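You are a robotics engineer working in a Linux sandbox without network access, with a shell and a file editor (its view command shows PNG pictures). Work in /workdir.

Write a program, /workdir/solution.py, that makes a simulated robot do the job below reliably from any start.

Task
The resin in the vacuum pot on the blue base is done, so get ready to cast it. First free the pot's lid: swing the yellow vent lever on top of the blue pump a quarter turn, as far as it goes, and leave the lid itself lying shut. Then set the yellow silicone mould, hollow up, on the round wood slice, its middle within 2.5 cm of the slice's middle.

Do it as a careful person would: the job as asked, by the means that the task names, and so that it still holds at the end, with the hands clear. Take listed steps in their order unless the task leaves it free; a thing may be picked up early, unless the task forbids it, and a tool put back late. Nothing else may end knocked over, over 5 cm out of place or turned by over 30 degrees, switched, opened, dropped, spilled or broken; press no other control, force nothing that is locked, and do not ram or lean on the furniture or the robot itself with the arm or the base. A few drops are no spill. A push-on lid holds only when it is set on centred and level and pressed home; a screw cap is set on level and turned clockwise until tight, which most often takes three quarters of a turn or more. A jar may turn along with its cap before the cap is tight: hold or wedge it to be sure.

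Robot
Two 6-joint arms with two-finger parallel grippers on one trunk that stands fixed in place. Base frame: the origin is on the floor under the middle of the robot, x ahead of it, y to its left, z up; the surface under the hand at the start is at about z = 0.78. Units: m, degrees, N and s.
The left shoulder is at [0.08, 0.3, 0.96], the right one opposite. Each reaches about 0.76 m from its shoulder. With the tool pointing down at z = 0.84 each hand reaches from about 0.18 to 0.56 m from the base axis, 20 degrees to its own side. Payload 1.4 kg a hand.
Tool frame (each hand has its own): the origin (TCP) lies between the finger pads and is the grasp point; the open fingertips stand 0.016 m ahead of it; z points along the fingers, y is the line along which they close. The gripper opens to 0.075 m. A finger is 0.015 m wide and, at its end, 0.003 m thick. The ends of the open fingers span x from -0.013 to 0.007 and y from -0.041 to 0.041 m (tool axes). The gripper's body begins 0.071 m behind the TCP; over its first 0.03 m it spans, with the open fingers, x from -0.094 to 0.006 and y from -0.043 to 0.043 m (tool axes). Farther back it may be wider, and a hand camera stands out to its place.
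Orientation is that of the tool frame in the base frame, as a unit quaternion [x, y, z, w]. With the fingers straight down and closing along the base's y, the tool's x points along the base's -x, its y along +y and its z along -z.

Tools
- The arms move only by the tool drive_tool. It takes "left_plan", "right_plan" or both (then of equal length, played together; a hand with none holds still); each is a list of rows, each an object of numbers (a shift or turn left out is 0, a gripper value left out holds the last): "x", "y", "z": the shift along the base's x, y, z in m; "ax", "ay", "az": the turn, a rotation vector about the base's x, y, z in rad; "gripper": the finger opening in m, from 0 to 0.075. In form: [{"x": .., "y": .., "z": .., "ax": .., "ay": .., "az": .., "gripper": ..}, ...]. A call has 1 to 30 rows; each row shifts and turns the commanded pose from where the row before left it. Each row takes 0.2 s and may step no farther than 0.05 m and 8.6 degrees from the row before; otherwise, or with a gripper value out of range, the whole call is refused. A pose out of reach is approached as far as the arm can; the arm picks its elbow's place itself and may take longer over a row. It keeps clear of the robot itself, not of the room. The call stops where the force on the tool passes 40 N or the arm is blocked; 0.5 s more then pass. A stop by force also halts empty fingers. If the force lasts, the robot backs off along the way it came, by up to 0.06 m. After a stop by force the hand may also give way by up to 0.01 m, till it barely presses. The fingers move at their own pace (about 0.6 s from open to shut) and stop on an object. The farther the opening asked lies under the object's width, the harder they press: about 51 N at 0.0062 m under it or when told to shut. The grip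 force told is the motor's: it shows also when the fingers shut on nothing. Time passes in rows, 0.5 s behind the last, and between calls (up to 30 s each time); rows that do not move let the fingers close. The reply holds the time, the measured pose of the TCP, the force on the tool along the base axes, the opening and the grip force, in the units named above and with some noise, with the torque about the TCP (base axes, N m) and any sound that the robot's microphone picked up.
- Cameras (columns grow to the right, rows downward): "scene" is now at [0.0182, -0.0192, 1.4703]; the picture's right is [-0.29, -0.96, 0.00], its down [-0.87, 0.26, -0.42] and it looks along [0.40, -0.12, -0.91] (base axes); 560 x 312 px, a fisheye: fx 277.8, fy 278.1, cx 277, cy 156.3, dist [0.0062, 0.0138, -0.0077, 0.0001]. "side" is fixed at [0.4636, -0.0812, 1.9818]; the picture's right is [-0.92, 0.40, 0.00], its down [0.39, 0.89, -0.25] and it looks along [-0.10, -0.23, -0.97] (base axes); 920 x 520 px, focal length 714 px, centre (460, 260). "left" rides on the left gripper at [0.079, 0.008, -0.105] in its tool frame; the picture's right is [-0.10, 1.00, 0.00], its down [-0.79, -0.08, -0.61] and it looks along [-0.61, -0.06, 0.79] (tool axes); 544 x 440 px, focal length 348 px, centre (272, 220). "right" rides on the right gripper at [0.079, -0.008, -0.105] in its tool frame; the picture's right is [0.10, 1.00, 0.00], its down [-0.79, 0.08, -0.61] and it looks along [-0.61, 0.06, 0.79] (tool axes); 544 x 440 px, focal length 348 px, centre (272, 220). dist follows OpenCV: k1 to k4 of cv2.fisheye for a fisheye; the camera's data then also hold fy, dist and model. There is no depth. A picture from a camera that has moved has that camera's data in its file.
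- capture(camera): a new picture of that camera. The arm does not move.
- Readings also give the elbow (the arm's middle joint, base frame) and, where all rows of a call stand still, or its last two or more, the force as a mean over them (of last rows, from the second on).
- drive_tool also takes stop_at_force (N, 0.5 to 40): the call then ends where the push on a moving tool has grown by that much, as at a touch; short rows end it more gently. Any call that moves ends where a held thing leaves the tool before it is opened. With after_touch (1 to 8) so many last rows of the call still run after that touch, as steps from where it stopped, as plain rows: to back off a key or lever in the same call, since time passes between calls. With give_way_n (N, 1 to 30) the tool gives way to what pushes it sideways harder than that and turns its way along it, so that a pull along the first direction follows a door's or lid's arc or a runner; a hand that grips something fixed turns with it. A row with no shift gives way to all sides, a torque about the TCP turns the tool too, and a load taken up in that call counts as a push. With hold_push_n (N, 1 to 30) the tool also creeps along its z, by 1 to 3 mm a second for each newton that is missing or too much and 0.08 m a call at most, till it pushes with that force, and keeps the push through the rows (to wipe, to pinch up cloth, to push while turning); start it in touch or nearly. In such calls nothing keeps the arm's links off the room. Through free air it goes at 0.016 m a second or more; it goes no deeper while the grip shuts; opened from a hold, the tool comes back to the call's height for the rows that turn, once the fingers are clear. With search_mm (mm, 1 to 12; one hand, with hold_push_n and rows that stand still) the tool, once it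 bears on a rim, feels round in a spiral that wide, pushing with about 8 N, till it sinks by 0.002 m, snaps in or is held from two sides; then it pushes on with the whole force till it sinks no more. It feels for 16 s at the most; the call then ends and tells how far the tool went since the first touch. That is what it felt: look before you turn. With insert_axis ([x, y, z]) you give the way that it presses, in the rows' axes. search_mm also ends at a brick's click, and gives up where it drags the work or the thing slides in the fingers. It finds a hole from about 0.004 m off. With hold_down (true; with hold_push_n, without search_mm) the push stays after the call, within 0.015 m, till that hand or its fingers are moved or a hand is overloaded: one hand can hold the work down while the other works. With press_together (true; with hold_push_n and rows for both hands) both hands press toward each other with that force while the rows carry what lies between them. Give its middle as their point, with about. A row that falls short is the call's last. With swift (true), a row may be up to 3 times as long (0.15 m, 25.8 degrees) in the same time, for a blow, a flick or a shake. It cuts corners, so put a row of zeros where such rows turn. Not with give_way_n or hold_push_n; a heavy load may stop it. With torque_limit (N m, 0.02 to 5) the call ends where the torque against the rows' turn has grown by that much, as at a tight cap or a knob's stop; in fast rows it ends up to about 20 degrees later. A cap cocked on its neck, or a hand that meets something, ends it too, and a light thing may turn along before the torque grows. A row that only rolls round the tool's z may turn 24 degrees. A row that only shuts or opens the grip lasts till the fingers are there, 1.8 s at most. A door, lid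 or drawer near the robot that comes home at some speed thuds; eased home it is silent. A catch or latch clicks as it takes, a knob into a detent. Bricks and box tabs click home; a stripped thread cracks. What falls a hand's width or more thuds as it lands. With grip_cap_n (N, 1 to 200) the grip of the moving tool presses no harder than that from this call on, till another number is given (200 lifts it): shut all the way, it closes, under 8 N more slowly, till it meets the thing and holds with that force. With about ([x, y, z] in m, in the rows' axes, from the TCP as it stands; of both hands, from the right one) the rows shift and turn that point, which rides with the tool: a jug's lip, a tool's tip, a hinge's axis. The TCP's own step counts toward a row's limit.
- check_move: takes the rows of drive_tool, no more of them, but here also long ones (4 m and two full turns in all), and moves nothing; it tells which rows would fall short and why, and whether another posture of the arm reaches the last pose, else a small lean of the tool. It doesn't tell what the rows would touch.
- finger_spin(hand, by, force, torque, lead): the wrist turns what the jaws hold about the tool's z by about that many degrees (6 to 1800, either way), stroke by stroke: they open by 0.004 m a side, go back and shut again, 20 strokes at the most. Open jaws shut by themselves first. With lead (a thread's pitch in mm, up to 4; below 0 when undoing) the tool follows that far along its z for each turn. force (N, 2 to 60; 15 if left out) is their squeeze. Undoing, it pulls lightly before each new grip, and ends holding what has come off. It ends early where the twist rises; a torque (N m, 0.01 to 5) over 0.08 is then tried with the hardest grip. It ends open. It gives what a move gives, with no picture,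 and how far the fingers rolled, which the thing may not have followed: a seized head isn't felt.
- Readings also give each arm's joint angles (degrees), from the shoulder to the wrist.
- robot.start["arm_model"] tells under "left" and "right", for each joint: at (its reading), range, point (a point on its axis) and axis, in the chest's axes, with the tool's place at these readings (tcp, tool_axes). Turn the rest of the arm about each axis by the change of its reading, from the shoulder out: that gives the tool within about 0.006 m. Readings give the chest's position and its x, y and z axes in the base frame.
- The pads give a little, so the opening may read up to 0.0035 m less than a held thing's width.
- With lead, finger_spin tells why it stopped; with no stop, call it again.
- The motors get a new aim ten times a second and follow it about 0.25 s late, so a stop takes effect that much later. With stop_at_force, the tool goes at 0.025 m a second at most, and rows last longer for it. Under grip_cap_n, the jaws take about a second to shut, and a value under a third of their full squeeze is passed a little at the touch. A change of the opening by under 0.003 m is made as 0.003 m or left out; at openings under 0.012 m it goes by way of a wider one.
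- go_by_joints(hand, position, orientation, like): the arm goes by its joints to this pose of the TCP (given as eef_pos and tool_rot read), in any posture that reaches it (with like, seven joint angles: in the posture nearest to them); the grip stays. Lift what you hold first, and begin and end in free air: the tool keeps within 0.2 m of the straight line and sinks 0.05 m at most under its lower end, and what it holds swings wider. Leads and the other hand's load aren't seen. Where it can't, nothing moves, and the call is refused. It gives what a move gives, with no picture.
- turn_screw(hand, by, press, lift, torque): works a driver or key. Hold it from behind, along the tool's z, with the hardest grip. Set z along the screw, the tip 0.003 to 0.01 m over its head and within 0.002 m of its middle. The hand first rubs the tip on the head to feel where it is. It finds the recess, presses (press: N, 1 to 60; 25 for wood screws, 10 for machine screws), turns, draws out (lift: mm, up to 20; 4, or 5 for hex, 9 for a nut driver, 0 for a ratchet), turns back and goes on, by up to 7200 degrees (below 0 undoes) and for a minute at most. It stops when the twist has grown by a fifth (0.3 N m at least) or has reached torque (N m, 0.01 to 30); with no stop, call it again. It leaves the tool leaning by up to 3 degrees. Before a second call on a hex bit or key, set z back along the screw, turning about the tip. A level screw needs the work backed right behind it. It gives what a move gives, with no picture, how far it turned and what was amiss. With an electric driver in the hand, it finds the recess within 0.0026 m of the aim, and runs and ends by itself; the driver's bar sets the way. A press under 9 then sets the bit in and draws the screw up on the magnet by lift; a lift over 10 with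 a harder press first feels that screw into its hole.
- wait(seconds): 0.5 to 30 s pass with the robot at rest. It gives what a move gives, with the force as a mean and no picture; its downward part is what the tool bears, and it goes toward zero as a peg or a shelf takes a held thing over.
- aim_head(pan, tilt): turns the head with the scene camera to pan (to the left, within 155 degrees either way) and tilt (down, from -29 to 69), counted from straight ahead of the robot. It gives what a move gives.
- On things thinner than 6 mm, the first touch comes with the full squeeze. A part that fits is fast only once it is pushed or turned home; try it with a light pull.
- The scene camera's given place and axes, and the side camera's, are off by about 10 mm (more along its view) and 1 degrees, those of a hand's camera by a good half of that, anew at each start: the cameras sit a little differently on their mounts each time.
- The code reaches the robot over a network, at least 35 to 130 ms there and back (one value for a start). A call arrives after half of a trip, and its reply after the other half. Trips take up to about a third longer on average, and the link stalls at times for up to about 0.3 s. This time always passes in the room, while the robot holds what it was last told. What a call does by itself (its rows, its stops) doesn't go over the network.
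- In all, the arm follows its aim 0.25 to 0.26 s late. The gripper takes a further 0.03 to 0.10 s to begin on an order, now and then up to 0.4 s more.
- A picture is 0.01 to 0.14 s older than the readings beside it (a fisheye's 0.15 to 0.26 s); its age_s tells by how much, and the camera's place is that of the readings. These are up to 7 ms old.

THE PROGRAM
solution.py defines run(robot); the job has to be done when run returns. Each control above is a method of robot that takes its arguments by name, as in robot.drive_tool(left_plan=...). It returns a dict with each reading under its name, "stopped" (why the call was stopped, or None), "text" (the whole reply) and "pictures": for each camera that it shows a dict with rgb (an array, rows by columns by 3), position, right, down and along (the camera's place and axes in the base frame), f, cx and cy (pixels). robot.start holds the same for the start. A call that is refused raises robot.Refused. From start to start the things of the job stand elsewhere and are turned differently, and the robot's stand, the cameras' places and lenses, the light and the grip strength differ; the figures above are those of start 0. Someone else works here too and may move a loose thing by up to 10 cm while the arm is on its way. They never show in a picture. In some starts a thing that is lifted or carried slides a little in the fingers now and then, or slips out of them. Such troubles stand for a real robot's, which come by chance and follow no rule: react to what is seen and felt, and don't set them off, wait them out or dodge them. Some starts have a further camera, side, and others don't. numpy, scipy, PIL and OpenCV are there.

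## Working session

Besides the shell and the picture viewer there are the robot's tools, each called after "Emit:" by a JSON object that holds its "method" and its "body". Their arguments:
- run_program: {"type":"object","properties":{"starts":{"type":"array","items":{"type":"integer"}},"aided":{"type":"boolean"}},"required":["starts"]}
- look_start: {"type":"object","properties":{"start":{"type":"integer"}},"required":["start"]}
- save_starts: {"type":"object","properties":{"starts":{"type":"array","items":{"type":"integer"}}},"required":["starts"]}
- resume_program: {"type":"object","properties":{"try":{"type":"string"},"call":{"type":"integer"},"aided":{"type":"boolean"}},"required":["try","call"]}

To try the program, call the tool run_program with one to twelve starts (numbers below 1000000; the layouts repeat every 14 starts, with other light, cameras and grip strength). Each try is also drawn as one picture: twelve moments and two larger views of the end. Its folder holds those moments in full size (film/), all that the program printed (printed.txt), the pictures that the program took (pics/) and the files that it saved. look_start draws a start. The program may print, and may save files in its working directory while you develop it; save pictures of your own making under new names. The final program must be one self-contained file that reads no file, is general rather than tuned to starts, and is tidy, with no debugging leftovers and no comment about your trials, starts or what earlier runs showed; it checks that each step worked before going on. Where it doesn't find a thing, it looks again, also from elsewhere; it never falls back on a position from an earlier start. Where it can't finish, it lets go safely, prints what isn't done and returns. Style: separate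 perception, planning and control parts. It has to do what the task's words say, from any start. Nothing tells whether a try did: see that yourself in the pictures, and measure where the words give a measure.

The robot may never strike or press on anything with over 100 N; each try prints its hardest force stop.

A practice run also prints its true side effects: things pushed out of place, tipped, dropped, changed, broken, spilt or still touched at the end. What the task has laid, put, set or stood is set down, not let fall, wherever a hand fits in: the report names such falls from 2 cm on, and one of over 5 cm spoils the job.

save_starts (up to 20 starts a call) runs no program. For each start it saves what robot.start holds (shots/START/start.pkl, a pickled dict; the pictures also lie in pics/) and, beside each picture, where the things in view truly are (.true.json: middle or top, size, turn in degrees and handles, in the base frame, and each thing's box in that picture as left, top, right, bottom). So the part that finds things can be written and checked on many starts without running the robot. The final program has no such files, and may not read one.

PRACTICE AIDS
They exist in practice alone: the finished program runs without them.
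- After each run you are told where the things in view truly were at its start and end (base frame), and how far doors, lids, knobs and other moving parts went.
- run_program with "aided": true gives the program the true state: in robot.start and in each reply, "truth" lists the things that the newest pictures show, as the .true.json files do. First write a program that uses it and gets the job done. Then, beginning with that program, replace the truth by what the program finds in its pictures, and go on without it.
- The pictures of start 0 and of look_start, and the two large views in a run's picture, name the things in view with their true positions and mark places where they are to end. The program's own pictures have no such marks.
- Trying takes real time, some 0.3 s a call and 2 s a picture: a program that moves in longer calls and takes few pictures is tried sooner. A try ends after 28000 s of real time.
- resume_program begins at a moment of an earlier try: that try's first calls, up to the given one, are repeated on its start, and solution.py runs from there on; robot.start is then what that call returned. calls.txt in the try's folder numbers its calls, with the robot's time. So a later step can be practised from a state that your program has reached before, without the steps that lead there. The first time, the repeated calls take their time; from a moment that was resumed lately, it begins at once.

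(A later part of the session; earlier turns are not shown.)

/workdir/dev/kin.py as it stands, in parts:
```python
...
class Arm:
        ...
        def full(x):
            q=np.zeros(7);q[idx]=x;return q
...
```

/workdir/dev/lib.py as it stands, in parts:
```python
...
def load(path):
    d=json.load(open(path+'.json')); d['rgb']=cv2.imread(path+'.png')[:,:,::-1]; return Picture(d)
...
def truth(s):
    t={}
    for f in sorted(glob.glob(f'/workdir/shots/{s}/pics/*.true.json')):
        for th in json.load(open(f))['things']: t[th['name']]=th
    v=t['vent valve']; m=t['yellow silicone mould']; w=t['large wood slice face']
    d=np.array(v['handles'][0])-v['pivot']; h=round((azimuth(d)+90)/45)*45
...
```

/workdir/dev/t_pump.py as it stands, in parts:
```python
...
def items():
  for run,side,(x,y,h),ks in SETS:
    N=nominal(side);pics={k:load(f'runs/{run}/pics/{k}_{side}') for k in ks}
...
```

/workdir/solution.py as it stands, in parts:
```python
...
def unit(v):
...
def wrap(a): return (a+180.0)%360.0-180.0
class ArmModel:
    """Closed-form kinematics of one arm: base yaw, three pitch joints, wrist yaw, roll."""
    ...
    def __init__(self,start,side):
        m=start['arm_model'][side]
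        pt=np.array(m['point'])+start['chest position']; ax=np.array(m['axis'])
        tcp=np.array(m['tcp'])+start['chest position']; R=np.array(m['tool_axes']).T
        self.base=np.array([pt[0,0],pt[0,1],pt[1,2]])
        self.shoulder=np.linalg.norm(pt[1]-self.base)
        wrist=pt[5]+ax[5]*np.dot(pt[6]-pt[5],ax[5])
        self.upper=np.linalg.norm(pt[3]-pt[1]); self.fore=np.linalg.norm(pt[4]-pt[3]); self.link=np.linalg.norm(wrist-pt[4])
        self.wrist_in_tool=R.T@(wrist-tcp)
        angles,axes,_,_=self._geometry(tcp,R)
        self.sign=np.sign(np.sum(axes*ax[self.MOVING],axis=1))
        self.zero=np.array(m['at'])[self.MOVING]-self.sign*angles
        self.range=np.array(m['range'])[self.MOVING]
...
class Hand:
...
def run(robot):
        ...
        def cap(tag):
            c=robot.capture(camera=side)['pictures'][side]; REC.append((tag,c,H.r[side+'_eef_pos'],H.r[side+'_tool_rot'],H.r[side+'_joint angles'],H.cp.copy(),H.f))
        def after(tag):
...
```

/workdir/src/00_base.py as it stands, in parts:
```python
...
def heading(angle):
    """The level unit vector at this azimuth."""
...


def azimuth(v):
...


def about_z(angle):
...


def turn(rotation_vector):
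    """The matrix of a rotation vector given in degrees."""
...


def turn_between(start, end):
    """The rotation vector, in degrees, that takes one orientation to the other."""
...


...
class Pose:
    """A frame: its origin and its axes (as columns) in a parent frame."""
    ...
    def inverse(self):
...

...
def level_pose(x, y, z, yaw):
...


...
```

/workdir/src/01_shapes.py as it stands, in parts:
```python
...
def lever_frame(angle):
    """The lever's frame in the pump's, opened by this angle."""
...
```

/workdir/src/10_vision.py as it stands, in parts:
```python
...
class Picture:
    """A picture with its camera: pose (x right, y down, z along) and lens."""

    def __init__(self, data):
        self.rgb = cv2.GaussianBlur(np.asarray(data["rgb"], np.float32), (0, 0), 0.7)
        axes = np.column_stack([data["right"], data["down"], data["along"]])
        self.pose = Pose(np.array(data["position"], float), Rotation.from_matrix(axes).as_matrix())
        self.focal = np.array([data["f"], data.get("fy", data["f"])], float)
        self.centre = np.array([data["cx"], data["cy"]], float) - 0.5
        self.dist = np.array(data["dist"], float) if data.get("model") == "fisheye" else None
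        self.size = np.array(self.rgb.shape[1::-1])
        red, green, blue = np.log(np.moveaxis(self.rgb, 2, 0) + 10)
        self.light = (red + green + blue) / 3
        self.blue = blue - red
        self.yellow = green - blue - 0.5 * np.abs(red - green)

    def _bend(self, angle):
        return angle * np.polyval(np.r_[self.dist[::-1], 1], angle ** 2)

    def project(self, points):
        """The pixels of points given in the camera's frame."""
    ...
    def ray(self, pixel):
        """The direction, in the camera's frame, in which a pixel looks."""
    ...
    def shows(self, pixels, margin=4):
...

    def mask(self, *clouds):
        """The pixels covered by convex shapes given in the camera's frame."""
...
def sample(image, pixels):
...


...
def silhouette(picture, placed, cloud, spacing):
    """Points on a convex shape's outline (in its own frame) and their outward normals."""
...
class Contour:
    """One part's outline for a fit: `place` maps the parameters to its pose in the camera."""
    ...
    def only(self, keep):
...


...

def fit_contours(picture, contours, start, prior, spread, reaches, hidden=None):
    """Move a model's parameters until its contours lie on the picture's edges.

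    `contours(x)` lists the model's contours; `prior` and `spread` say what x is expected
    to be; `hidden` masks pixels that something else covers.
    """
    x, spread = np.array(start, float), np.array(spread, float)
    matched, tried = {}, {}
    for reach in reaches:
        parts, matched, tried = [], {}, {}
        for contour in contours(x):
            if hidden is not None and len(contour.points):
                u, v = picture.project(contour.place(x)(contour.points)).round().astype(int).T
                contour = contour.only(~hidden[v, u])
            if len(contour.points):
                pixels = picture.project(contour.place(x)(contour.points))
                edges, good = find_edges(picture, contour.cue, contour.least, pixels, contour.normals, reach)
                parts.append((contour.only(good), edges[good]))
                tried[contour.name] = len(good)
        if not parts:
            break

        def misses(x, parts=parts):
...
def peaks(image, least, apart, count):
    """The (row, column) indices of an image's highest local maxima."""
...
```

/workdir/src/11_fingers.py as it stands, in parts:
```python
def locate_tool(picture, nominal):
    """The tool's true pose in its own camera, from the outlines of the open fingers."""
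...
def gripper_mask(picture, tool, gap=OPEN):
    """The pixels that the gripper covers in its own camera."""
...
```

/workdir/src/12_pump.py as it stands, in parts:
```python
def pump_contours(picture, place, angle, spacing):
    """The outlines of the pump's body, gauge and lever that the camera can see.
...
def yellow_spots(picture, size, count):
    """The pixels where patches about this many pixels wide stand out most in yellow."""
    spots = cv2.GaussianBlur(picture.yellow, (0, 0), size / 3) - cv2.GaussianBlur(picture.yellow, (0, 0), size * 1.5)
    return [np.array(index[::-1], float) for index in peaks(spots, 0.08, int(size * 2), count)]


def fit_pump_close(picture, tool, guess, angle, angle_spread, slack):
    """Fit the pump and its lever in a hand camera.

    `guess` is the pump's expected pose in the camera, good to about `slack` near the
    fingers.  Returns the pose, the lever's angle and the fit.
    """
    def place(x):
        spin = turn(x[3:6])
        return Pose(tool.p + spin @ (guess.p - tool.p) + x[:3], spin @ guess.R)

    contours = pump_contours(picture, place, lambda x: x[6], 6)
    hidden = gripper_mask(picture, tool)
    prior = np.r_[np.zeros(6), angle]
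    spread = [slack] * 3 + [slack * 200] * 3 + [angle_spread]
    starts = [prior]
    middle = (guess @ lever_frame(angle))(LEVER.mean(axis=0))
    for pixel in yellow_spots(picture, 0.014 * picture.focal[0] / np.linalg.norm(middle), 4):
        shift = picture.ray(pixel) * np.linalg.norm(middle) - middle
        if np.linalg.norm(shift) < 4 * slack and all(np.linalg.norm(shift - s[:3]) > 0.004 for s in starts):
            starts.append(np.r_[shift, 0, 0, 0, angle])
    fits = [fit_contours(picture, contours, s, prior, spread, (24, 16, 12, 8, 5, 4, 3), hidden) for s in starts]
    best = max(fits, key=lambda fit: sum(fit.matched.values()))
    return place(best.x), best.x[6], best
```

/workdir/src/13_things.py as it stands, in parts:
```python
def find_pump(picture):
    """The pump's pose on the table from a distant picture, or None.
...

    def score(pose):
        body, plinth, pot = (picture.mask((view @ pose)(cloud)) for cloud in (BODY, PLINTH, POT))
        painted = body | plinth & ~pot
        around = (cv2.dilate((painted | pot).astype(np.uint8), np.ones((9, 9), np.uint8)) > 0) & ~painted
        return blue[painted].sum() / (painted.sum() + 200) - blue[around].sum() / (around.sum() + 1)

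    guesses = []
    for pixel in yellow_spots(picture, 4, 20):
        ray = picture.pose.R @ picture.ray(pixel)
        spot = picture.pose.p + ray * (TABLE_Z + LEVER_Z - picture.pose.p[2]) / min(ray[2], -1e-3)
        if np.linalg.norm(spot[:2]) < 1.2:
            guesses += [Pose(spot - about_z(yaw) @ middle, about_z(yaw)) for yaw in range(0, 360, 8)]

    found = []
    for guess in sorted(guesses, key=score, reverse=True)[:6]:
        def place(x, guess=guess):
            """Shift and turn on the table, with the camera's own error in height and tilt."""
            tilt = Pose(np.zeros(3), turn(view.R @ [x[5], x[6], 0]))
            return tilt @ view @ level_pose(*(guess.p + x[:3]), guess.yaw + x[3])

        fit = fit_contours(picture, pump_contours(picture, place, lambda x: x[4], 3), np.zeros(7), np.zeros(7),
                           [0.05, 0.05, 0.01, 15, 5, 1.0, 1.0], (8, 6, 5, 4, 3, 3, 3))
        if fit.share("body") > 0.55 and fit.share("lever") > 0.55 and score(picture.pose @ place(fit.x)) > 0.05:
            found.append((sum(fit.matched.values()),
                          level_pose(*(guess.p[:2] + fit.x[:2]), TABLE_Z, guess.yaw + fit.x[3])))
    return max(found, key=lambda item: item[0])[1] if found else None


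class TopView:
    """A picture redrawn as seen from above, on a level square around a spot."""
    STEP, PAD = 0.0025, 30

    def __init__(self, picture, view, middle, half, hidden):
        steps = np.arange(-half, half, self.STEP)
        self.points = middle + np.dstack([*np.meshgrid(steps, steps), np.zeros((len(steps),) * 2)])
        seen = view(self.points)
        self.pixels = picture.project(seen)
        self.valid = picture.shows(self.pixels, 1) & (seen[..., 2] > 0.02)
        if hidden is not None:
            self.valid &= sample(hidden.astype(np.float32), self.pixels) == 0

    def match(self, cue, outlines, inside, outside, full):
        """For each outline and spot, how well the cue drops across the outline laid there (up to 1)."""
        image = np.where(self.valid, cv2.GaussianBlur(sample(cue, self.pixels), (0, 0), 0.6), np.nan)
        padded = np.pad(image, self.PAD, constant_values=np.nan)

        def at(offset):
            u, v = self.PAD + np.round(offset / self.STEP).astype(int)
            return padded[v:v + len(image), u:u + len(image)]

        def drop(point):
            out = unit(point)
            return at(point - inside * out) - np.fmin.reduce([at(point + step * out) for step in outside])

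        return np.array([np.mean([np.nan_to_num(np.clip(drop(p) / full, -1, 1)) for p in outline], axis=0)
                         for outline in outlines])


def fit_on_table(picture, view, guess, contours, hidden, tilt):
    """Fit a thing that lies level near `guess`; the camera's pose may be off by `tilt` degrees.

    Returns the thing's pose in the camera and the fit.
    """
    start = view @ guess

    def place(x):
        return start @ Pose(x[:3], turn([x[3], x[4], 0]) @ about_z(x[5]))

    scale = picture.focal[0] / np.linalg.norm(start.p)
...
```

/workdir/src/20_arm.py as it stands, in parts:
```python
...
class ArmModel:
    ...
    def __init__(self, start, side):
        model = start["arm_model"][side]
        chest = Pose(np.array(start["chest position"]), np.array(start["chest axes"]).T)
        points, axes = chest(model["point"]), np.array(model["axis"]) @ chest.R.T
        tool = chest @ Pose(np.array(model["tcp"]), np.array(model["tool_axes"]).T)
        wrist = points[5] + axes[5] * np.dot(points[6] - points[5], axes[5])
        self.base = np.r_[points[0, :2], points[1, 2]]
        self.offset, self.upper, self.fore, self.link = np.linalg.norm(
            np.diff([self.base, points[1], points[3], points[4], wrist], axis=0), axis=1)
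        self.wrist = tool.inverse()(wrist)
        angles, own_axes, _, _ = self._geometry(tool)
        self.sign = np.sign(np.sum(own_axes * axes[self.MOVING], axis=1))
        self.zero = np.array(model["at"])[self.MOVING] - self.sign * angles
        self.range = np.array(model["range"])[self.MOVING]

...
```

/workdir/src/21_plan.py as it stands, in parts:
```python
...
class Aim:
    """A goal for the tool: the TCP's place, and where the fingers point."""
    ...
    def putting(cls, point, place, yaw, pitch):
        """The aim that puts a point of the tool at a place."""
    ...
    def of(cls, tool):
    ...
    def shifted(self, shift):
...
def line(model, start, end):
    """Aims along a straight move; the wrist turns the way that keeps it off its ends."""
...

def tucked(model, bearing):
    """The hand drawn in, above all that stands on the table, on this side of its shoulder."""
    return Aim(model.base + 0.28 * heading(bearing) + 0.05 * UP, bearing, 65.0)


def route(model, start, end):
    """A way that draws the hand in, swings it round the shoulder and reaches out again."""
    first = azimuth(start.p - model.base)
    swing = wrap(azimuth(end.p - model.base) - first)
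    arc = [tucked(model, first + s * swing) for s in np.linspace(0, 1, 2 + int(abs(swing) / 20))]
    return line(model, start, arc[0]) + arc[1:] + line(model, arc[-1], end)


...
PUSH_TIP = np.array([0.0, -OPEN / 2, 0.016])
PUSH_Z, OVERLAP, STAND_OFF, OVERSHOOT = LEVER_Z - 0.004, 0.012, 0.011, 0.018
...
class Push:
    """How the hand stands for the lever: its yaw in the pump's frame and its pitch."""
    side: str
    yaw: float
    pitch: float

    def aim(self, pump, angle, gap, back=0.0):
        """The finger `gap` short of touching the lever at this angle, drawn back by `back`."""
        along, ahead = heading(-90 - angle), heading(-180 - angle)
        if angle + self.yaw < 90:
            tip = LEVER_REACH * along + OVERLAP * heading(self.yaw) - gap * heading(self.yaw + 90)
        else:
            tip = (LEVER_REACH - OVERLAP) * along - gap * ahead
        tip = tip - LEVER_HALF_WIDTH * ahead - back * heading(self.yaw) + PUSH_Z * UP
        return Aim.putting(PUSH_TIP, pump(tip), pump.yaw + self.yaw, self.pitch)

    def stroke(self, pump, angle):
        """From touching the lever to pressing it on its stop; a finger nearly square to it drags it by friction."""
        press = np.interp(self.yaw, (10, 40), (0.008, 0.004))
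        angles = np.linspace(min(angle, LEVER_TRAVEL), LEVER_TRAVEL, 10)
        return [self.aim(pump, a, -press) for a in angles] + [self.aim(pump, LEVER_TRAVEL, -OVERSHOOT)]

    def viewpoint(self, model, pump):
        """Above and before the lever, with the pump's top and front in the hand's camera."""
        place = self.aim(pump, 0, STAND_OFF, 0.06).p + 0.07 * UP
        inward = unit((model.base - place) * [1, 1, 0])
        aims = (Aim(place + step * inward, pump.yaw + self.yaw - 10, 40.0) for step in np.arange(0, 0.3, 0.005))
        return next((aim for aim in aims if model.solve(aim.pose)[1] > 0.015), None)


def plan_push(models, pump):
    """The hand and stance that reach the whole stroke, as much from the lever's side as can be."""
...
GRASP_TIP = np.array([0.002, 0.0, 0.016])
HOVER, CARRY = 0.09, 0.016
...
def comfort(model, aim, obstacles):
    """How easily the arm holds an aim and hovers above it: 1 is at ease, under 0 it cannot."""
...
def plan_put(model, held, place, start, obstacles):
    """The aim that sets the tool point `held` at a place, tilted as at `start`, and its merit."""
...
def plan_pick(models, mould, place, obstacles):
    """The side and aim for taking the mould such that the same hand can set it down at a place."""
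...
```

View /workdir/dev/m0.png

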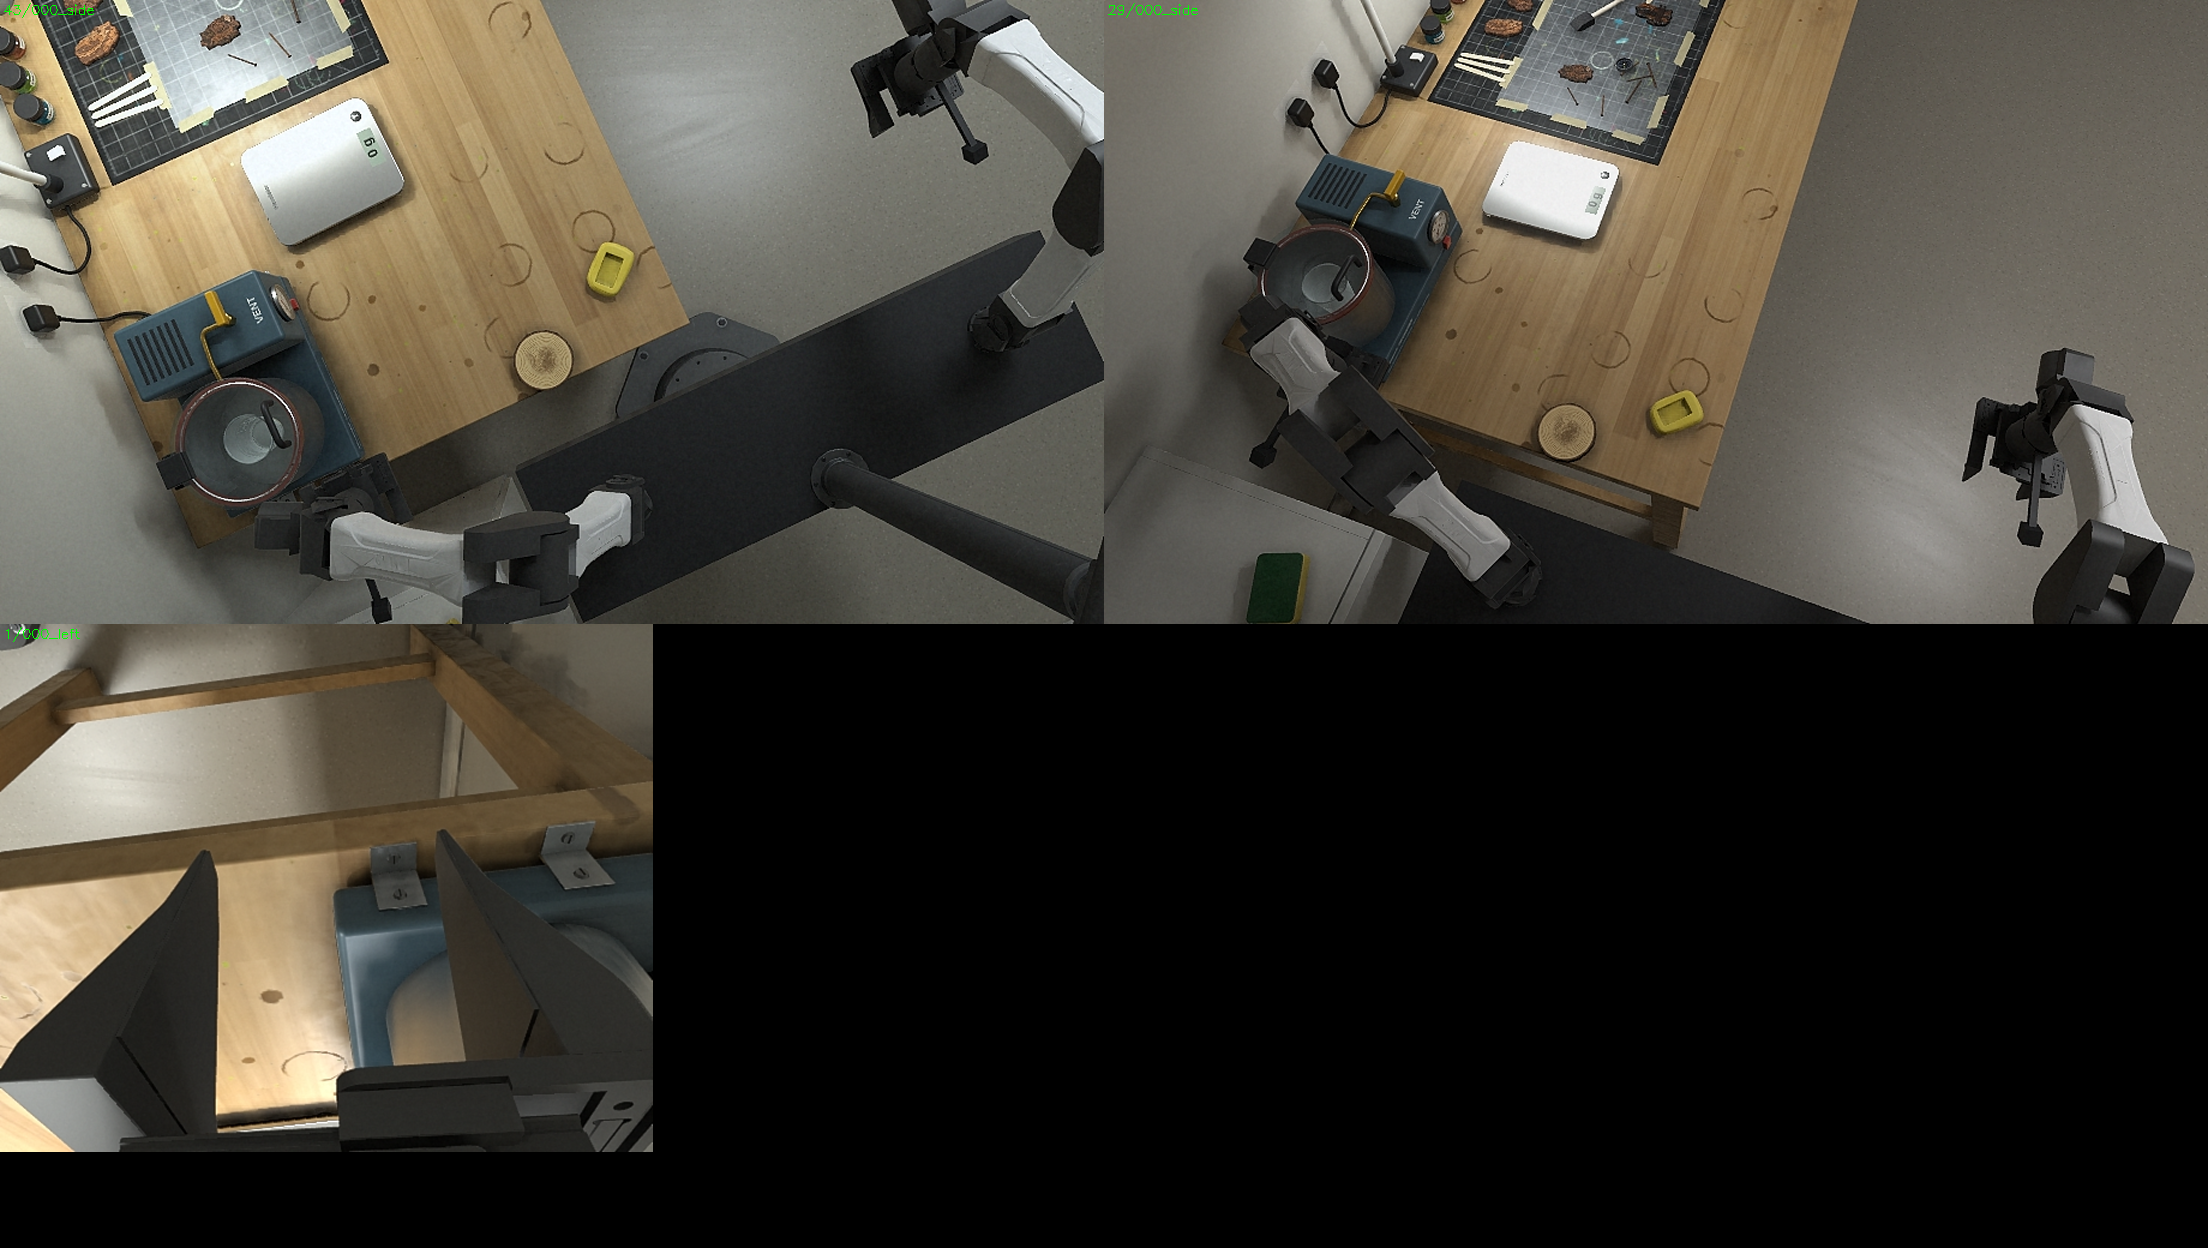

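```bash
cd /workdir; python - <<'E'
import re
s=open('src/21_plan.py').read()
s=s.replace('''    """A way that draws the hand in, swings it round the shoulder and reaches out again."""
    first = azimuth(start.p - model.base)
''','''    """A way that lifts the hand, draws it in, swings it round the shoulder and reaches out again."""
    first = azimuth(start.p - model.base)
    outward = np.linalg.norm((start.p - model.base)[:2]) - TUCK_RADIUS
    lifted = start.shifted(UP * np.clip(model.base[2] - start.p[2], 0, 0.05) - heading(first) * np.clip(outward, 0, 0.03))
''').replace("return line(model, start, arc[0]) + arc[1:]","return [lifted] + line(model, lifted, arc[0]) + arc[1:]")
s=s.replace("def tucked(model, bearing):","TUCK_RADIUS = 0.28\n\n\ndef tucked(model, bearing):").replace("model.base + 0.28 *","model.base + TUCK_RADIUS *")
open('src/21_plan.py','w').write(s)

s=open('src/10_vision.py').read()
s=s.replace('''    """A picture with its camera: pose (x right, y down, z along) and lens."""
''','''    """A picture with its camera: pose (x right, y down, z along) and lens.

    `doubt` is how many degrees the camera's pose may be off; `hidden` marks covered pixels.
    """
''')
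s=s.replace('''        self.yellow = green - blue - 0.5 * np.abs(red - green)
''','''        self.yellow = green - blue - 0.5 * np.abs(red - green)
        self.red = red
        self.doubt, self.hidden = 1.0, np.zeros(red.shape, bool)
''')
s=s.replace("def fit_contours(picture, contours, start, prior, spread, reaches, hidden=None):","def fit_contours(picture, contours, start, prior, spread, reaches):")
s=s.replace('''`prior` and `spread` say what x is expected
    to be; `hidden` masks pixels that something else covers.''','''`prior` and `spread` say what x is expected to be.''')
s=s.replace("if hidden is not None and len(contour.points):","if len(contour.points):").replace("contour.only(~hidden[v, u])","contour.only(~picture.hidden[np.clip(v, 0, picture.size[1] - 1), np.clip(u, 0, picture.size[0] - 1)])")
open('src/10_vision.py','w').write(s)

s=open('src/12_pump.py').read()
s=s.replace("    spots = cv2.GaussianBlur(picture.yellow, (0, 0), size / 3) - cv2.GaussianBlur(picture.yellow, (0, 0), size * 1.5)\n",
"    yellow = np.maximum(picture.yellow, np.percentile(picture.yellow, 25))\n    spots = cv2.GaussianBlur(yellow, (0, 0), size / 3) - cv2.GaussianBlur(yellow, (0, 0), size * 1.5)\n")
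a=s.index('def fit_pump_close')
s=s[:a]+'''def fit_pump_close(picture, tip, guess, angles, slack):
    """The pump's pose and the lever's angle from a hand camera, or None.

    `guess` is the pump's expected pose, good to about `slack` near the point `tip`;
    `angles` are the lever's likely angles.
    """
    view = picture.pose.inverse()

    def place(x):
        spin = turn(x[3:6])
        return view @ Pose(tip + spin @ (guess.p - tip) + x[:3], spin @ guess.R)

    contours = pump_contours(picture, place, lambda x: x[6], 6)
    spread = [slack] * 3 + [min(slack * 250, 5)] * 3 + [15 if len(angles) > 1 else 4]
    fits = []
    for angle in angles:
        prior = np.r_[np.zeros(6), angle]
        middle = (view @ guess @ lever_frame(angle))(LEVER.mean(axis=0))
        distance = np.linalg.norm(middle)
        spots = yellow_spots(picture, 0.014 * picture.focal[0] / distance, 3)
        shifts = [picture.pose.R @ (picture.ray(pixel) * distance - middle) for pixel in spots]
        for shift in [np.zeros(3)] + [s for s in shifts if 0.004 < np.linalg.norm(s) < 4 * slack]:
            fits.append(fit_contours(picture, contours, np.r_[shift, 0, 0, 0, angle], prior, spread,
                                     (24, 16, 12, 8, 5, 4, 3)))
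    best = max(fits, key=lambda fit: sum(fit.matched.values()))
    if best.share("body") < 0.4 or best.share("lever") < 0.4:
        return None
    return picture.pose @ place(best.x), best.x[6]
'''
open('src/12_pump.py','w').write(s)

s=open('src/13_things.py').read()
s=s.replace("yellow_spots(picture, 4, 20)","yellow_spots(picture, 0.014 * picture.focal[0], 20)")
s=s.replace('''        if fit.share("body") > 0.55 and fit.share("lever") > 0.55 and score(picture.pose @ place(fit.x)) > 0.05:
''','''        whole = picture.shows(picture.project(place(fit.x)(BODY))).all()
        if whole and min(fit.share("body"), fit.share("lever")) > 0.55 and score(picture.pose @ place(fit.x)) > 0.05:
''')
a=s.index('class TopView')
s=s[:a]+'''class TopView:
    """A picture redrawn as seen from above, on a level square around a spot."""
    STEP, PAD = 0.0025, 30

    def __init__(self, picture, middle, half):
        steps = np.arange(-half, half, self.STEP)
        self.points = middle + np.dstack([*np.meshgrid(steps, steps), np.zeros((len(steps),) * 2)])
        seen = picture.pose.inverse()(self.points)
        self.pixels = picture.project(seen)
        covered = sample(picture.hidden.astype(np.float32), self.pixels) > 0
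        self.valid = picture.shows(self.pixels, 1) & (seen[..., 2] > 0.02) & ~covered

    def match(self, cue, outline, inside, outside):
        """For each spot, how clearly the cue drops across an outline laid there (up to 1)."""
        image = np.where(self.valid, cv2.GaussianBlur(sample(cue, self.pixels), (0, 0), 0.6), np.nan)
        padded = np.pad(image, self.PAD, constant_values=np.nan)

        def at(offset):
            u, v = self.PAD + np.round(offset / self.STEP).astype(int)
            return padded[v:v + len(image), u:u + len(image)]

        drops = np.array([at(point - inside * out) - np.fmin.reduce([at(point + step * out) for step in outside])
                          for point, out in zip(outline, unit(outline))])
        seen = np.sum(np.isfinite(drops), axis=0)
        return np.nansum(np.clip(drops / 0.4, -1, 1), axis=0) / (0.85 * np.maximum(seen, len(outline) / 3) + 0.15 * len(outline))


def fit_level(picture, guess, shape, cue, least):
    """Fit the outline of a thing that lies about level near `guess`; returns its pose and the share matched."""
    start = picture.pose.inverse() @ guess
    scale = picture.focal[0] / np.linalg.norm(start.p)

    def place(x):
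        return start @ Pose(x[:3], turn([x[3], x[4], 0]) @ about_z(x[5]))

    def contours(x):
        return [Contour("outline", place, *silhouette(picture, place(x), shape, max(2.0, 0.003 * scale)), cue, least)]

    reaches = [max(3, int(scale * reach)) for reach in (0.01, 0.007, 0.004, 0.003, 0.002)]
    fit = fit_contours(picture, contours, np.zeros(6), np.zeros(6),
                       [0.02, 0.02, 0.012, picture.doubt, picture.doubt, 15], reaches)
    return picture.pose @ place(fit.x), fit.share("outline")


def shade(picture, cue, pose, outline, z):
    """The median of a cue along a level outline in a thing's frame, where that is in view."""
    pixels = picture.project((picture.pose.inverse() @ pose)(np.c_[outline, np.full(len(outline), z)]))[None]
    seen = picture.shows(pixels, 1) & (sample(picture.hidden.astype(np.float32), pixels) == 0)
    return np.median(sample(cue, pixels)[seen]) if seen.any() else np.nan


def find_mould(picture, near, half):
    """The mould's pose, or None, searching a square of half-width `half` around `near`."""
    top = TopView(picture, near + UP * MOULD_HEIGHT / 2, half)
    yaws = np.arange(0, 180, 15)
    match = np.array([top.match(picture.yellow, (SQUARISH[::3] * MOULD_HALF) @ about_z(yaw)[:2, :2].T, 0.006, [0.007])
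                      for yaw in yaws])
    for row, column in peaks(match.max(axis=0), 0.6, 10, 4):
        guess = level_pose(*top.points[row, column, :2], near[2], yaws[np.argmax(match[:, row, column])])
        pose, share = fit_level(picture, guess, MOULD, picture.yellow, 0.15)
        rim, around = (shade(picture, picture.red, pose, SQUARISH * (MOULD_HALF + margin), MOULD_HEIGHT)
                       for margin in (-0.009, 0.012))
        if share > 0.7 and rim > around - 0.25:
            return pose
    return None


def find_slice(picture, near, half):
    """The slice's pose, or None, searching a square of half-width `half` around `near`."""
    top = TopView(picture, near + UP * SLICE_HEIGHT, half)
    match = top.match(picture.light, ROUND[::2] * FACE_RADIUS, 0.007, [-0.001, 0.002, 0.005, 0.008])
    for row, column in peaks(match, 0.7, 10, 6):
        pose, share = fit_level(picture, level_pose(*top.points[row, column, :2], near[2], 0), FACE, picture.light, 0.12)
        face, around = (shade(picture, picture.yellow, pose, ROUND * radius, SLICE_HEIGHT) for radius in (0.038, 0.07))
        if share > 0.85 and abs(face - around) < 0.3:
            return pose
    return None


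def shows_hollow(picture, mould):
    """Whether the mould's upper side has a hollow, which is darker along its walls than the rim."""
    rim, hollow = (shade(picture, picture.light, mould, SQUARISH * half, MOULD_HEIGHT)
                   for half in (MOULD_HALF - 0.008, HOLLOW_HALF - 0.004))
    return rim - hollow > 0.03


def upright(pose, about):
    """A pose seen through a slightly tilted camera, turned level about a point of the hand."""
    tilt = turn(np.degrees(np.cross(pose.R[:, 2], UP)))
    return level_pose(*(about + tilt @ (pose.p - about)), azimuth(tilt @ pose.R[:, 0]))


def resting(picture, pose, z):
    """A pose seen from afar, slid along the line of sight to the height at which it must lie."""
    eye = picture.pose.p
    return level_pose(*(eye + (pose.p - eye) * (z - eye[2]) / (pose.p[2] - eye[2])), pose.yaw)
'''
open('src/13_things.py','w').write(s)
E
cat > src/30_arm.py <<'E'


# ---------------------------------------------------------------------------
# Control
# ---------------------------------------------------------------------------

FAST, SLOW, GENTLE = 0.03, 0.01, 0.004  # metres a row
GRIP_FORCE = 25


class Setback(Exception):
    """A step went wrong; it may be tried again."""


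class Arm:
    """One arm with its gripper and camera.

    The joints are soft, so the arm is sent to its aim plus a `bias` that `settle` learns.
    """

    def __init__(self, robot, side):
        self.robot, self.side = robot, side
        self.model = ArmModel(robot.start, side)
        self._read(robot.start)
        self.command, self.bias = self.pose, np.zeros(3)
        self.home = self.aim = Aim.of(self.pose)
        self.nominal = Picture(robot.start["pictures"][side]).pose.inverse() @ self.pose
        self.tool, self.tool_quality = self.nominal, 0.0

    def _read(self, reply):
        rotation = Rotation.from_quat(reply[f"{self.side}_tool_rot"]).as_matrix()
        self.pose = Pose(np.array(reply[f"{self.side}_eef_pos"], float), rotation)
        self.gap = reply[f"{self.side}_finger_gap"]

    def _drive(self, rows, **options):
        for first in range(0, len(rows), 30):
            reply = self.robot.drive_tool(**{f"{self.side}_plan": rows[first:first + 30]}, **options)
            self._read(reply)
            if reply["stopped"]:
                self.command, self.aim, self.bias = self.pose, Aim.of(self.pose), np.zeros(3)
                raise Setback(f"the {self.side} arm was stopped: {reply['stopped']}")

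    def move(self, aims, step=FAST):
        rows = []
        for aim in aims:
            goal = aim.pose.shifted(self.bias)
            shift, rotation = goal.p - self.command.p, turn_between(self.command.R, goal.R)
            count = int(np.ceil(max(np.linalg.norm(shift) / step, np.linalg.norm(rotation) / (200 * step), 1)))
            values = (np.r_[shift, np.radians(rotation)] / count).tolist()
            rows += [dict(zip(("x", "y", "z", "ax", "ay", "az"), values))] * count
            self.command, self.aim = goal, aim
        self._drive(rows)

    def travel(self, aim):
        self.bias = np.zeros(3)
        self.move(route(self.model, self.aim, aim))

    def miss(self, point):
        """How far a point of the tool is from where the aim wants it."""
        return self.aim.pose(point) - self.pose(point)

    def settle(self, point, tolerance=0.002):
        """Work against the joints' friction and sag until a point of the tool is in place."""
        for _ in range(4):
            if np.abs(self.miss(point)).max() < tolerance:
                return
            self.bias = np.clip(self.bias + np.clip(self.miss(point), -0.012, 0.012), -0.025, 0.025)
            self.move([self.aim], SLOW)

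    def grip(self, opening):
        self._drive([{"gripper": opening}], grip_cap_n=GRIP_FORCE)
        self._drive([{"gripper": opening}] * 2)

    def wait(self, seconds):
        self._read(self.robot.wait(seconds=seconds))

    def look(self):
        """A picture whose camera is placed as the fingers in it show, so that it agrees with the arm's readings."""
        self.wait(0.5)
        picture = Picture(self.robot.capture(camera=self.side)["pictures"][self.side])
        if self.gap > OPEN - 0.001 and self.tool_quality < 0.85:
            tool, quality = locate_tool(picture, self.nominal)
            if quality > self.tool_quality:
                self.tool, self.tool_quality = tool, quality
        picture.pose = picture.pose @ self.nominal @ self.tool.inverse()
        picture.hidden, picture.doubt = gripper_mask(picture, self.tool, self.gap), 3.0
        return picture
E
cat > src/31_job.py <<'E'


class Job:
    """The two steps, each tried until it is seen to have worked."""
    HEAD_VIEWS = ((0, 55), (-45, 50), (45, 50), (0, 69), (-90, 50), (90, 50))
    WORK_AREA = (np.array([0.3, 0.0, TABLE_Z]), 0.7)

    def __init__(self, robot):
        self.robot = robot
        self.arms = {side: Arm(robot, side) for side in ("left", "right")}
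        self.models = {side: arm.model for side, arm in self.arms.items()}
        self.chest = Pose(np.array(robot.start["chest position"]), np.array(robot.start["chest axes"]).T)
        self.pump = None

    # Looking from afar

    def head_picture(self, pan, tilt):
        self.robot.aim_head(pan=float(pan), tilt=float(tilt))
        self.robot.wait(seconds=0.5)
        return Picture(self.robot.capture(camera="scene")["pictures"]["scene"])

    def far_pictures(self):
        """Pictures of the room from all sides; at last with the arms drawn out of the way."""
        for arms_aside in (False, True):
            if arms_aside:
                for side, bearing in (("left", 75), ("right", -75)):
                    self.arms[side].travel(tucked(self.models[side], bearing))
            for pan, tilt in self.HEAD_VIEWS:
                yield self.head_picture(pan, tilt)
            if "side" in self.robot.start["pictures"]:
                yield Picture(self.robot.capture(camera="side")["pictures"]["side"])

    def search(self, name, find):
        for picture in self.far_pictures():
            found = find(picture)
            if found is not None:
                return found
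        raise Setback(f"{name} could not be found")

    # Step one: the lever

    def see_pump(self, arm, guess, angles, slack):
        """The pump as the hand's camera shows it, the same turned level, and the lever's angle."""
        for _ in range(2):
            picture, tip = arm.look(), arm.pose(PUSH_TIP)
            found = fit_pump_close(picture, tip, guess, angles, slack)
            if found is not None:
                return found[0], upright(found[0], tip), found[1]
        raise Setback("the hand's camera does not show the pump clearly")

    def line_up(self, arm, push, seen, pump, angle):
        """Bring the finger in beside the lever's back, correcting by the hand's camera."""
        for back, tolerance in ((0.05, 0.02), (0.025, 0.005), (0.0, 0.003)):
            for _ in range(4):
                arm.move([push.aim(pump, angle, STAND_OFF, back)], SLOW if back > 0.03 else GENTLE)
                arm.settle(PUSH_TIP)
                seen, pump, angle = self.see_pump(arm, seen, [angle], 0.015)
                miss = push.aim(pump, angle, STAND_OFF, back).pose(PUSH_TIP) - arm.pose(PUSH_TIP)
                if np.linalg.norm(miss * [1, 1, 0.5]) < tolerance:
                    break
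        if np.linalg.norm(miss) > 0.015:
            raise Setback("the finger does not get to the lever")
        return pump, angle

    def swing_lever(self):
        self.pump = self.search("the pump", find_pump)
        push = plan_push(self.models, self.pump)
        viewpoint = push and push.viewpoint(self.models[push.side], self.pump)
        if viewpoint is None:
            raise Setback("the lever is out of reach")
        arm = self.arms[push.side]
        arm.travel(viewpoint)
        try:
            seen, before = self.pump, -np.inf
            for _ in range(5):
                seen, pump, angle = self.see_pump(arm, seen, (0, 30, 60, 90), 0.025)
                if angle > LEVER_TRAVEL - 2.5 or before > LEVER_TRAVEL - 8 and angle < before + 1.5:
                    return
                before = angle = max(angle, 0.0)
                push = plan_push({arm.side: arm.model}, pump) or push
                try:
                    pump, angle = self.line_up(arm, push, seen, pump, angle)
                    arm.move(push.stroke(pump, angle), GENTLE)
                    arm.move([push.aim(pump, LEVER_TRAVEL, STAND_OFF)], GENTLE)
                finally:
                    arm.move([arm.aim.shifted(-0.06 * heading(arm.aim.yaw))], SLOW)
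                    arm.bias = np.zeros(3)
                    arm.move([viewpoint], SLOW * 1.5)
            raise Setback("the lever does not go all the way")
        finally:
            self.rest(arm)

    # Step two: the mould

    def obstacles(self, side):
        other = next(arm for arm in self.arms.values() if arm.side != side)
        return [(self.chest, CHEST_BOX), (self.pump, BODY_BOX), (self.pump, POT_BOX), (self.pump, PLINTH_BOX),
                (other.pose, (HAND.min(axis=0) - [0.03, 0.03, 0.15], HAND.max(axis=0) + 0.03))]

    def survey(self):
        """The mould's and the slice's poses, both from one picture."""
        def find_both(picture):
            mould = find_mould(picture, *self.WORK_AREA)
            if mould is None:
                return None
            picture.hidden = picture.mask((picture.pose.inverse() @ mould)(MOULD))
            disc = find_slice(picture, *self.WORK_AREA)
            if disc is None:
                return None
            disc, raised = resting(picture, disc, TABLE_Z), resting(picture, mould, TABLE_Z + SLICE_HEIGHT)
            return (raised if offset(raised, disc) < SLICE_RADIUS else resting(picture, mould, TABLE_Z)), disc

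        return self.search("the mould and the slice", find_both)

    def see_mould(self, arm, near):
        picture = arm.look()
        mould = find_mould(picture, near, 0.15)
        if mould is None:
            raise Setback("the hand's camera does not show the mould")
        return picture, mould

    def pick(self, arm, pick, mould):
        """Come down round the mould, correcting by the hand's camera, and take it."""
        def aim_at(mould, height):
            yaw = pick.yaw + wrap(mould.yaw - pick.yaw, 180)
            return Aim.putting(GRASP_TIP, mould.p + height * UP, yaw, pick.pitch)

        arm.travel(aim_at(mould, HOVER))
        picture, seen = self.see_mould(arm, mould.p)
        if not shows_hollow(picture, seen):
            raise Setback("the mould does not lie hollow up")
        for height, tolerance in ((0.035, 0.003), (0.0, 0.004)):
            for _ in range(4):
                mould = upright(seen, arm.pose(GRASP_TIP))
                goal = aim_at(mould, height)
                if comfort(arm.model, aim_at(mould, 0), self.obstacles(arm.side)) < -0.2:
                    raise Setback("the mould has moved")
                if np.linalg.norm((goal.p - arm.pose.p)[:2]) > 0.012:
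                    level = max(arm.aim.p[2] - goal.p[2], 0.035 - height) * UP
                    arm.move([replace(arm.aim, p=np.r_[arm.aim.p[:2], goal.p[2]] + level), goal.shifted(level)], SLOW)
                arm.move([goal], SLOW if height else GENTLE)
                arm.settle(GRASP_TIP)
                picture, seen = self.see_mould(arm, mould.p)
                mould = upright(seen, arm.pose(GRASP_TIP))
                miss = mould.inverse()(arm.pose(GRASP_TIP)) - height * UP
                if np.abs(miss * [0.5, 1, 1 if height == 0 else 0.5]).max() < tolerance:
                    break
        if np.abs(miss * [0.5, 1, 1]).max() > 0.008:
            raise Setback("the fingers do not get round the mould")
        arm.grip(0.0)
        if not 0.04 < arm.gap < 0.068:
            raise Setback("the fingers did not take the mould")
        return mould.p[2]

    def put(self, arm, disc, floor):
        """Carry the held mould low to the slice, line it up by the hand's camera and set it down."""
        held = GRASP_TIP
        top = np.r_[disc.p[:2], floor + SLICE_HEIGHT]
        arm.move([arm.aim.shifted(UP * (top[2] + CARRY - arm.aim.pose(held)[2]))], GENTLE)
        arm.settle(held, 0.004)
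        for attempt in range(6):
            picture, mould = self.see_mould(arm, arm.pose(held))
            held = arm.pose.inverse()(mould.p)
            if np.linalg.norm(held - GRASP_TIP) > 0.04 or arm.gap < 0.04:
                raise Setback("the mould has slipped from the fingers")
            picture.hidden |= cv2.dilate(picture.mask((picture.pose.inverse() @ mould)(MOULD)).astype(np.uint8),
                                         np.ones((7, 7), np.uint8)) > 0
            seen = find_slice(picture, top - SLICE_HEIGHT * UP, 0.15)
            if seen is not None:
                top = upright(seen, mould.p).p + SLICE_HEIGHT * UP
                if np.linalg.norm((top - mould.p)[:2]) < 0.006:
                    break
            elif attempt > 0:
                raise Setback("the hand's camera does not show the slice")
            goal, merit = plan_put(arm.model, held, top + CARRY * UP, arm.aim, self.obstacles(arm.side))
            if merit < -0.3:
                raise Setback("the slice is out of this hand's reach")
            arm.move(line(arm.model, arm.aim, goal), SLOW)
            arm.settle(held, 0.003)
        arm.move([Aim.putting(held, top - 0.002 * UP, arm.aim.yaw, arm.aim.pitch)], GENTLE)
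        arm.settle(held, 0.004)

    def let_go(self, arm):
        if arm.gap < OPEN - 0.003:
            arm.grip(OPEN)
        arm.move([arm.aim.shifted(0.04 * UP)], SLOW)

    def rest(self, arm):
        arm.travel(tucked(arm.model, azimuth(arm.home.p - arm.model.base)))

    def set_mould(self):
        mould, disc = self.survey()
        if offset(mould, disc) < 0.018:
            return True
        plan = plan_pick(self.models, mould, disc.p + SLICE_HEIGHT * UP, {side: self.obstacles(side) for side in self.arms})
        if plan is None:
            raise Setback("no hand reaches both the mould and the slice")
        arm = self.arms[plan[0]]
        try:
            floor = self.pick(arm, plan[1], mould) - (mould.p[2] - TABLE_Z)
            self.put(arm, disc, floor)
        finally:
            self.let_go(arm)
            self.rest(arm)
        return False


def offset(one, other):
    return np.linalg.norm((one.p - other.p)[:2])


def run(robot):
    job = Job(robot)
    for _ in range(3):
        try:
            job.swing_lever()
            break
        except Setback as setback:
            print(setback)
    for _ in range(4):
        try:
            if job.set_mould():
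                print("done")
                return
        except Setback as setback:
            print(setback)
E
cat > dev/debug.py <<'E'

# ---- development logging ----
import builtins, traceback
np.set_printoptions(precision=1, suppress=True, linewidth=170)
_LOG = open('log.txt', 'w'); _N = [0]; _T = {}; _SAVE = []
def log(*a): builtins.print(f'[{_N[0]}]', *a, file=_LOG, flush=True)
def print(*a): builtins.print(*a); log('PRINT', *a)
class _Spy:
    def __init__(s, r): s._r = r; s.start = r.start; s.Refused = r.Refused; s.note(r.start)
    def note(s, r):
        for t in r.get('truth', []) or []: _T[t['name']] = t
    def __getattr__(s, name):
        f = getattr(s._r, name)
        def g(*a, **k):
            r = f(*a, **k); _N[0] += 1; s.note(r); _T['clock'] = r.get('clock', _T.get('clock'))
            for sd in ('left', 'right'):
                if sd + '_ft_force' in r: _T[sd] = np.array(r[sd + '_ft_force'])
            if r.get('stopped'): log('STOP', r['stopped'])
            if name == 'drive_tool' and ('short' in r['text'] or 'sound' in r['text'] or 'heard' in r['text']): log('TEXT', [l for l in r['text'].split('\n') if 'short' in l or 'sound' in l or 'heard' in l])
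            return r
        return g
def _fmt(r):
    if isinstance(r, Pose): return f'{r.p * 1000} yaw {r.yaw:.1f} up {np.degrees(r.R[:2, 2])}'
    if isinstance(r, tuple): return ' ; '.join(map(_fmt, r))
    if isinstance(r, Aim): return f'Aim {r.p * 1000} {r.yaw:.0f} {r.pitch:.0f}'
    return f'{r:.3f}' if isinstance(r, float) else str(r)
def _watch(name, keep=False):
    f = globals()[name]
    def g(*a, **k):
        if keep:
            import pickle
            p = a[0]; _SAVE.append((_N[0], name, p.pose.p, p.pose.R, p.doubt, np.packbits(p.hidden), [(x.p, x.R) if isinstance(x, Pose) else x for x in a[1:]], dict(_T))); pickle.dump(_SAVE, open('calls.pkl', 'wb'))
        r = f(*a, **k); log(name, _fmt(r)); return r
    globals()[name] = g
for _n in ('find_pump', 'fit_pump_close', 'find_mould', 'find_slice', 'shows_hollow'): _watch(_n, True)
for _n in ('plan_push', 'plan_pick'): _watch(_n)
def _method(cls, name, after):
    f = getattr(cls, name)
    def g(s, *a, **k):
        r = f(s, *a, **k); after(s, a, r); return r
    setattr(cls, name, g)
def _tr():
    m = _T.get('yellow silicone mould', {}); v = _T.get('vent valve', {})
    return f"t={_T.get('clock')} lever {v.get('now')} mould {m.get('centre')} {m.get('yaw')} tilt {m.get('tilt')}"
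_method(Arm, 'settle', lambda s, a, r: log('  settled miss', s.miss(a[0]) * 1000, 'bias', s.bias * 1000, 'F', _T.get(s.side)))
_method(Arm, 'grip', lambda s, a, r: log('  grip', a, s.gap, 'F', _T.get(s.side)))
_method(Arm, 'move', lambda s, a, r: len(a[0]) > 8 and log('  moved', len(a[0]), 'miss', s.miss(np.zeros(3)) * 1000, 'F', _T.get(s.side), _tr()))
_method(Arm, 'look', lambda s, a, r: log('look', s.side, 'tip', s.pose([0, 0, 0.016]) * 1000, f'q{s.tool_quality:.2f}', _tr()))
_method(Job, 'see_pump', lambda s, a, r: log('  tip in pump', r[1].inverse()(a[0].pose(PUSH_TIP)) * 1000, f'angle {r[2]:.1f}'))
_method(Job, 'see_mould', lambda s, a, r: log('  tip in mould', upright(r[1], a[0].pose(GRASP_TIP)).inverse()(a[0].pose(GRASP_TIP)) * 1000))
_run = run
def run(robot):
    try: _run(_Spy(robot))
    except Exception: log(traceback.format_exc()); raise
    log('END', _tr())
E
cat > build.sh <<'E'
#!/bin/bash
cd /workdir; cat src/*.py > solution.py; [ "$1" = dev ] && cat dev/debug.py >> solution.py; python -m py_compile solution.py && wc -l solution.py
E
chmod +x build.sh; ./build.sh dev; cd dev; cat > t_find.py <<'E'
from lib import *
import sys
out=[]
for cam in ('scene','side'):
  for s in range(60):
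    T=truth(s); pic=load(f'shots/{s}/pics/000_{cam}'); t=time.time()
    R={'pump':find_pump(pic),'mould':find_mould(pic,*Job.WORK_AREA),'slice':find_slice(pic,*Job.WORK_AREA)}
    for k,p in R.items():
        if p is None: out.append(f'{cam} {s} {k} None')
        elif offset(p,T[k])>0.05 or (k!='slice' and abs(wrap(p.yaw-T[k].yaw,180))>9): out.append(f'{cam} {s} {k} WRONG {p.p}')
    if R['mould'] is not None and not shows_hollow(pic,R['mould']): out.append(f'{cam} {s} nohollow')
print(' | '.join(out))
E
python t_find.py
```

```text
1119 solution.py
scene 5 pump None | scene 7 pump None | scene 11 mould None | scene 13 pump None | scene 15 pump None | scene 16 pump None | scene 17 pump None | scene 20 mould WRONG [0.259 0.124 0.78 ] | scene 29 pump None | scene 31 pump None | scene 33 pump None | scene 35 pump None | scene 37 pump None | scene 40 pump None | scene 43 pump None | scene 44 pump None | scene 57 pump None | scene 58 pump None | side 22 pump None | side 31 pump None | side 41 pump None | side 42 pump None | side 51 pump None
```

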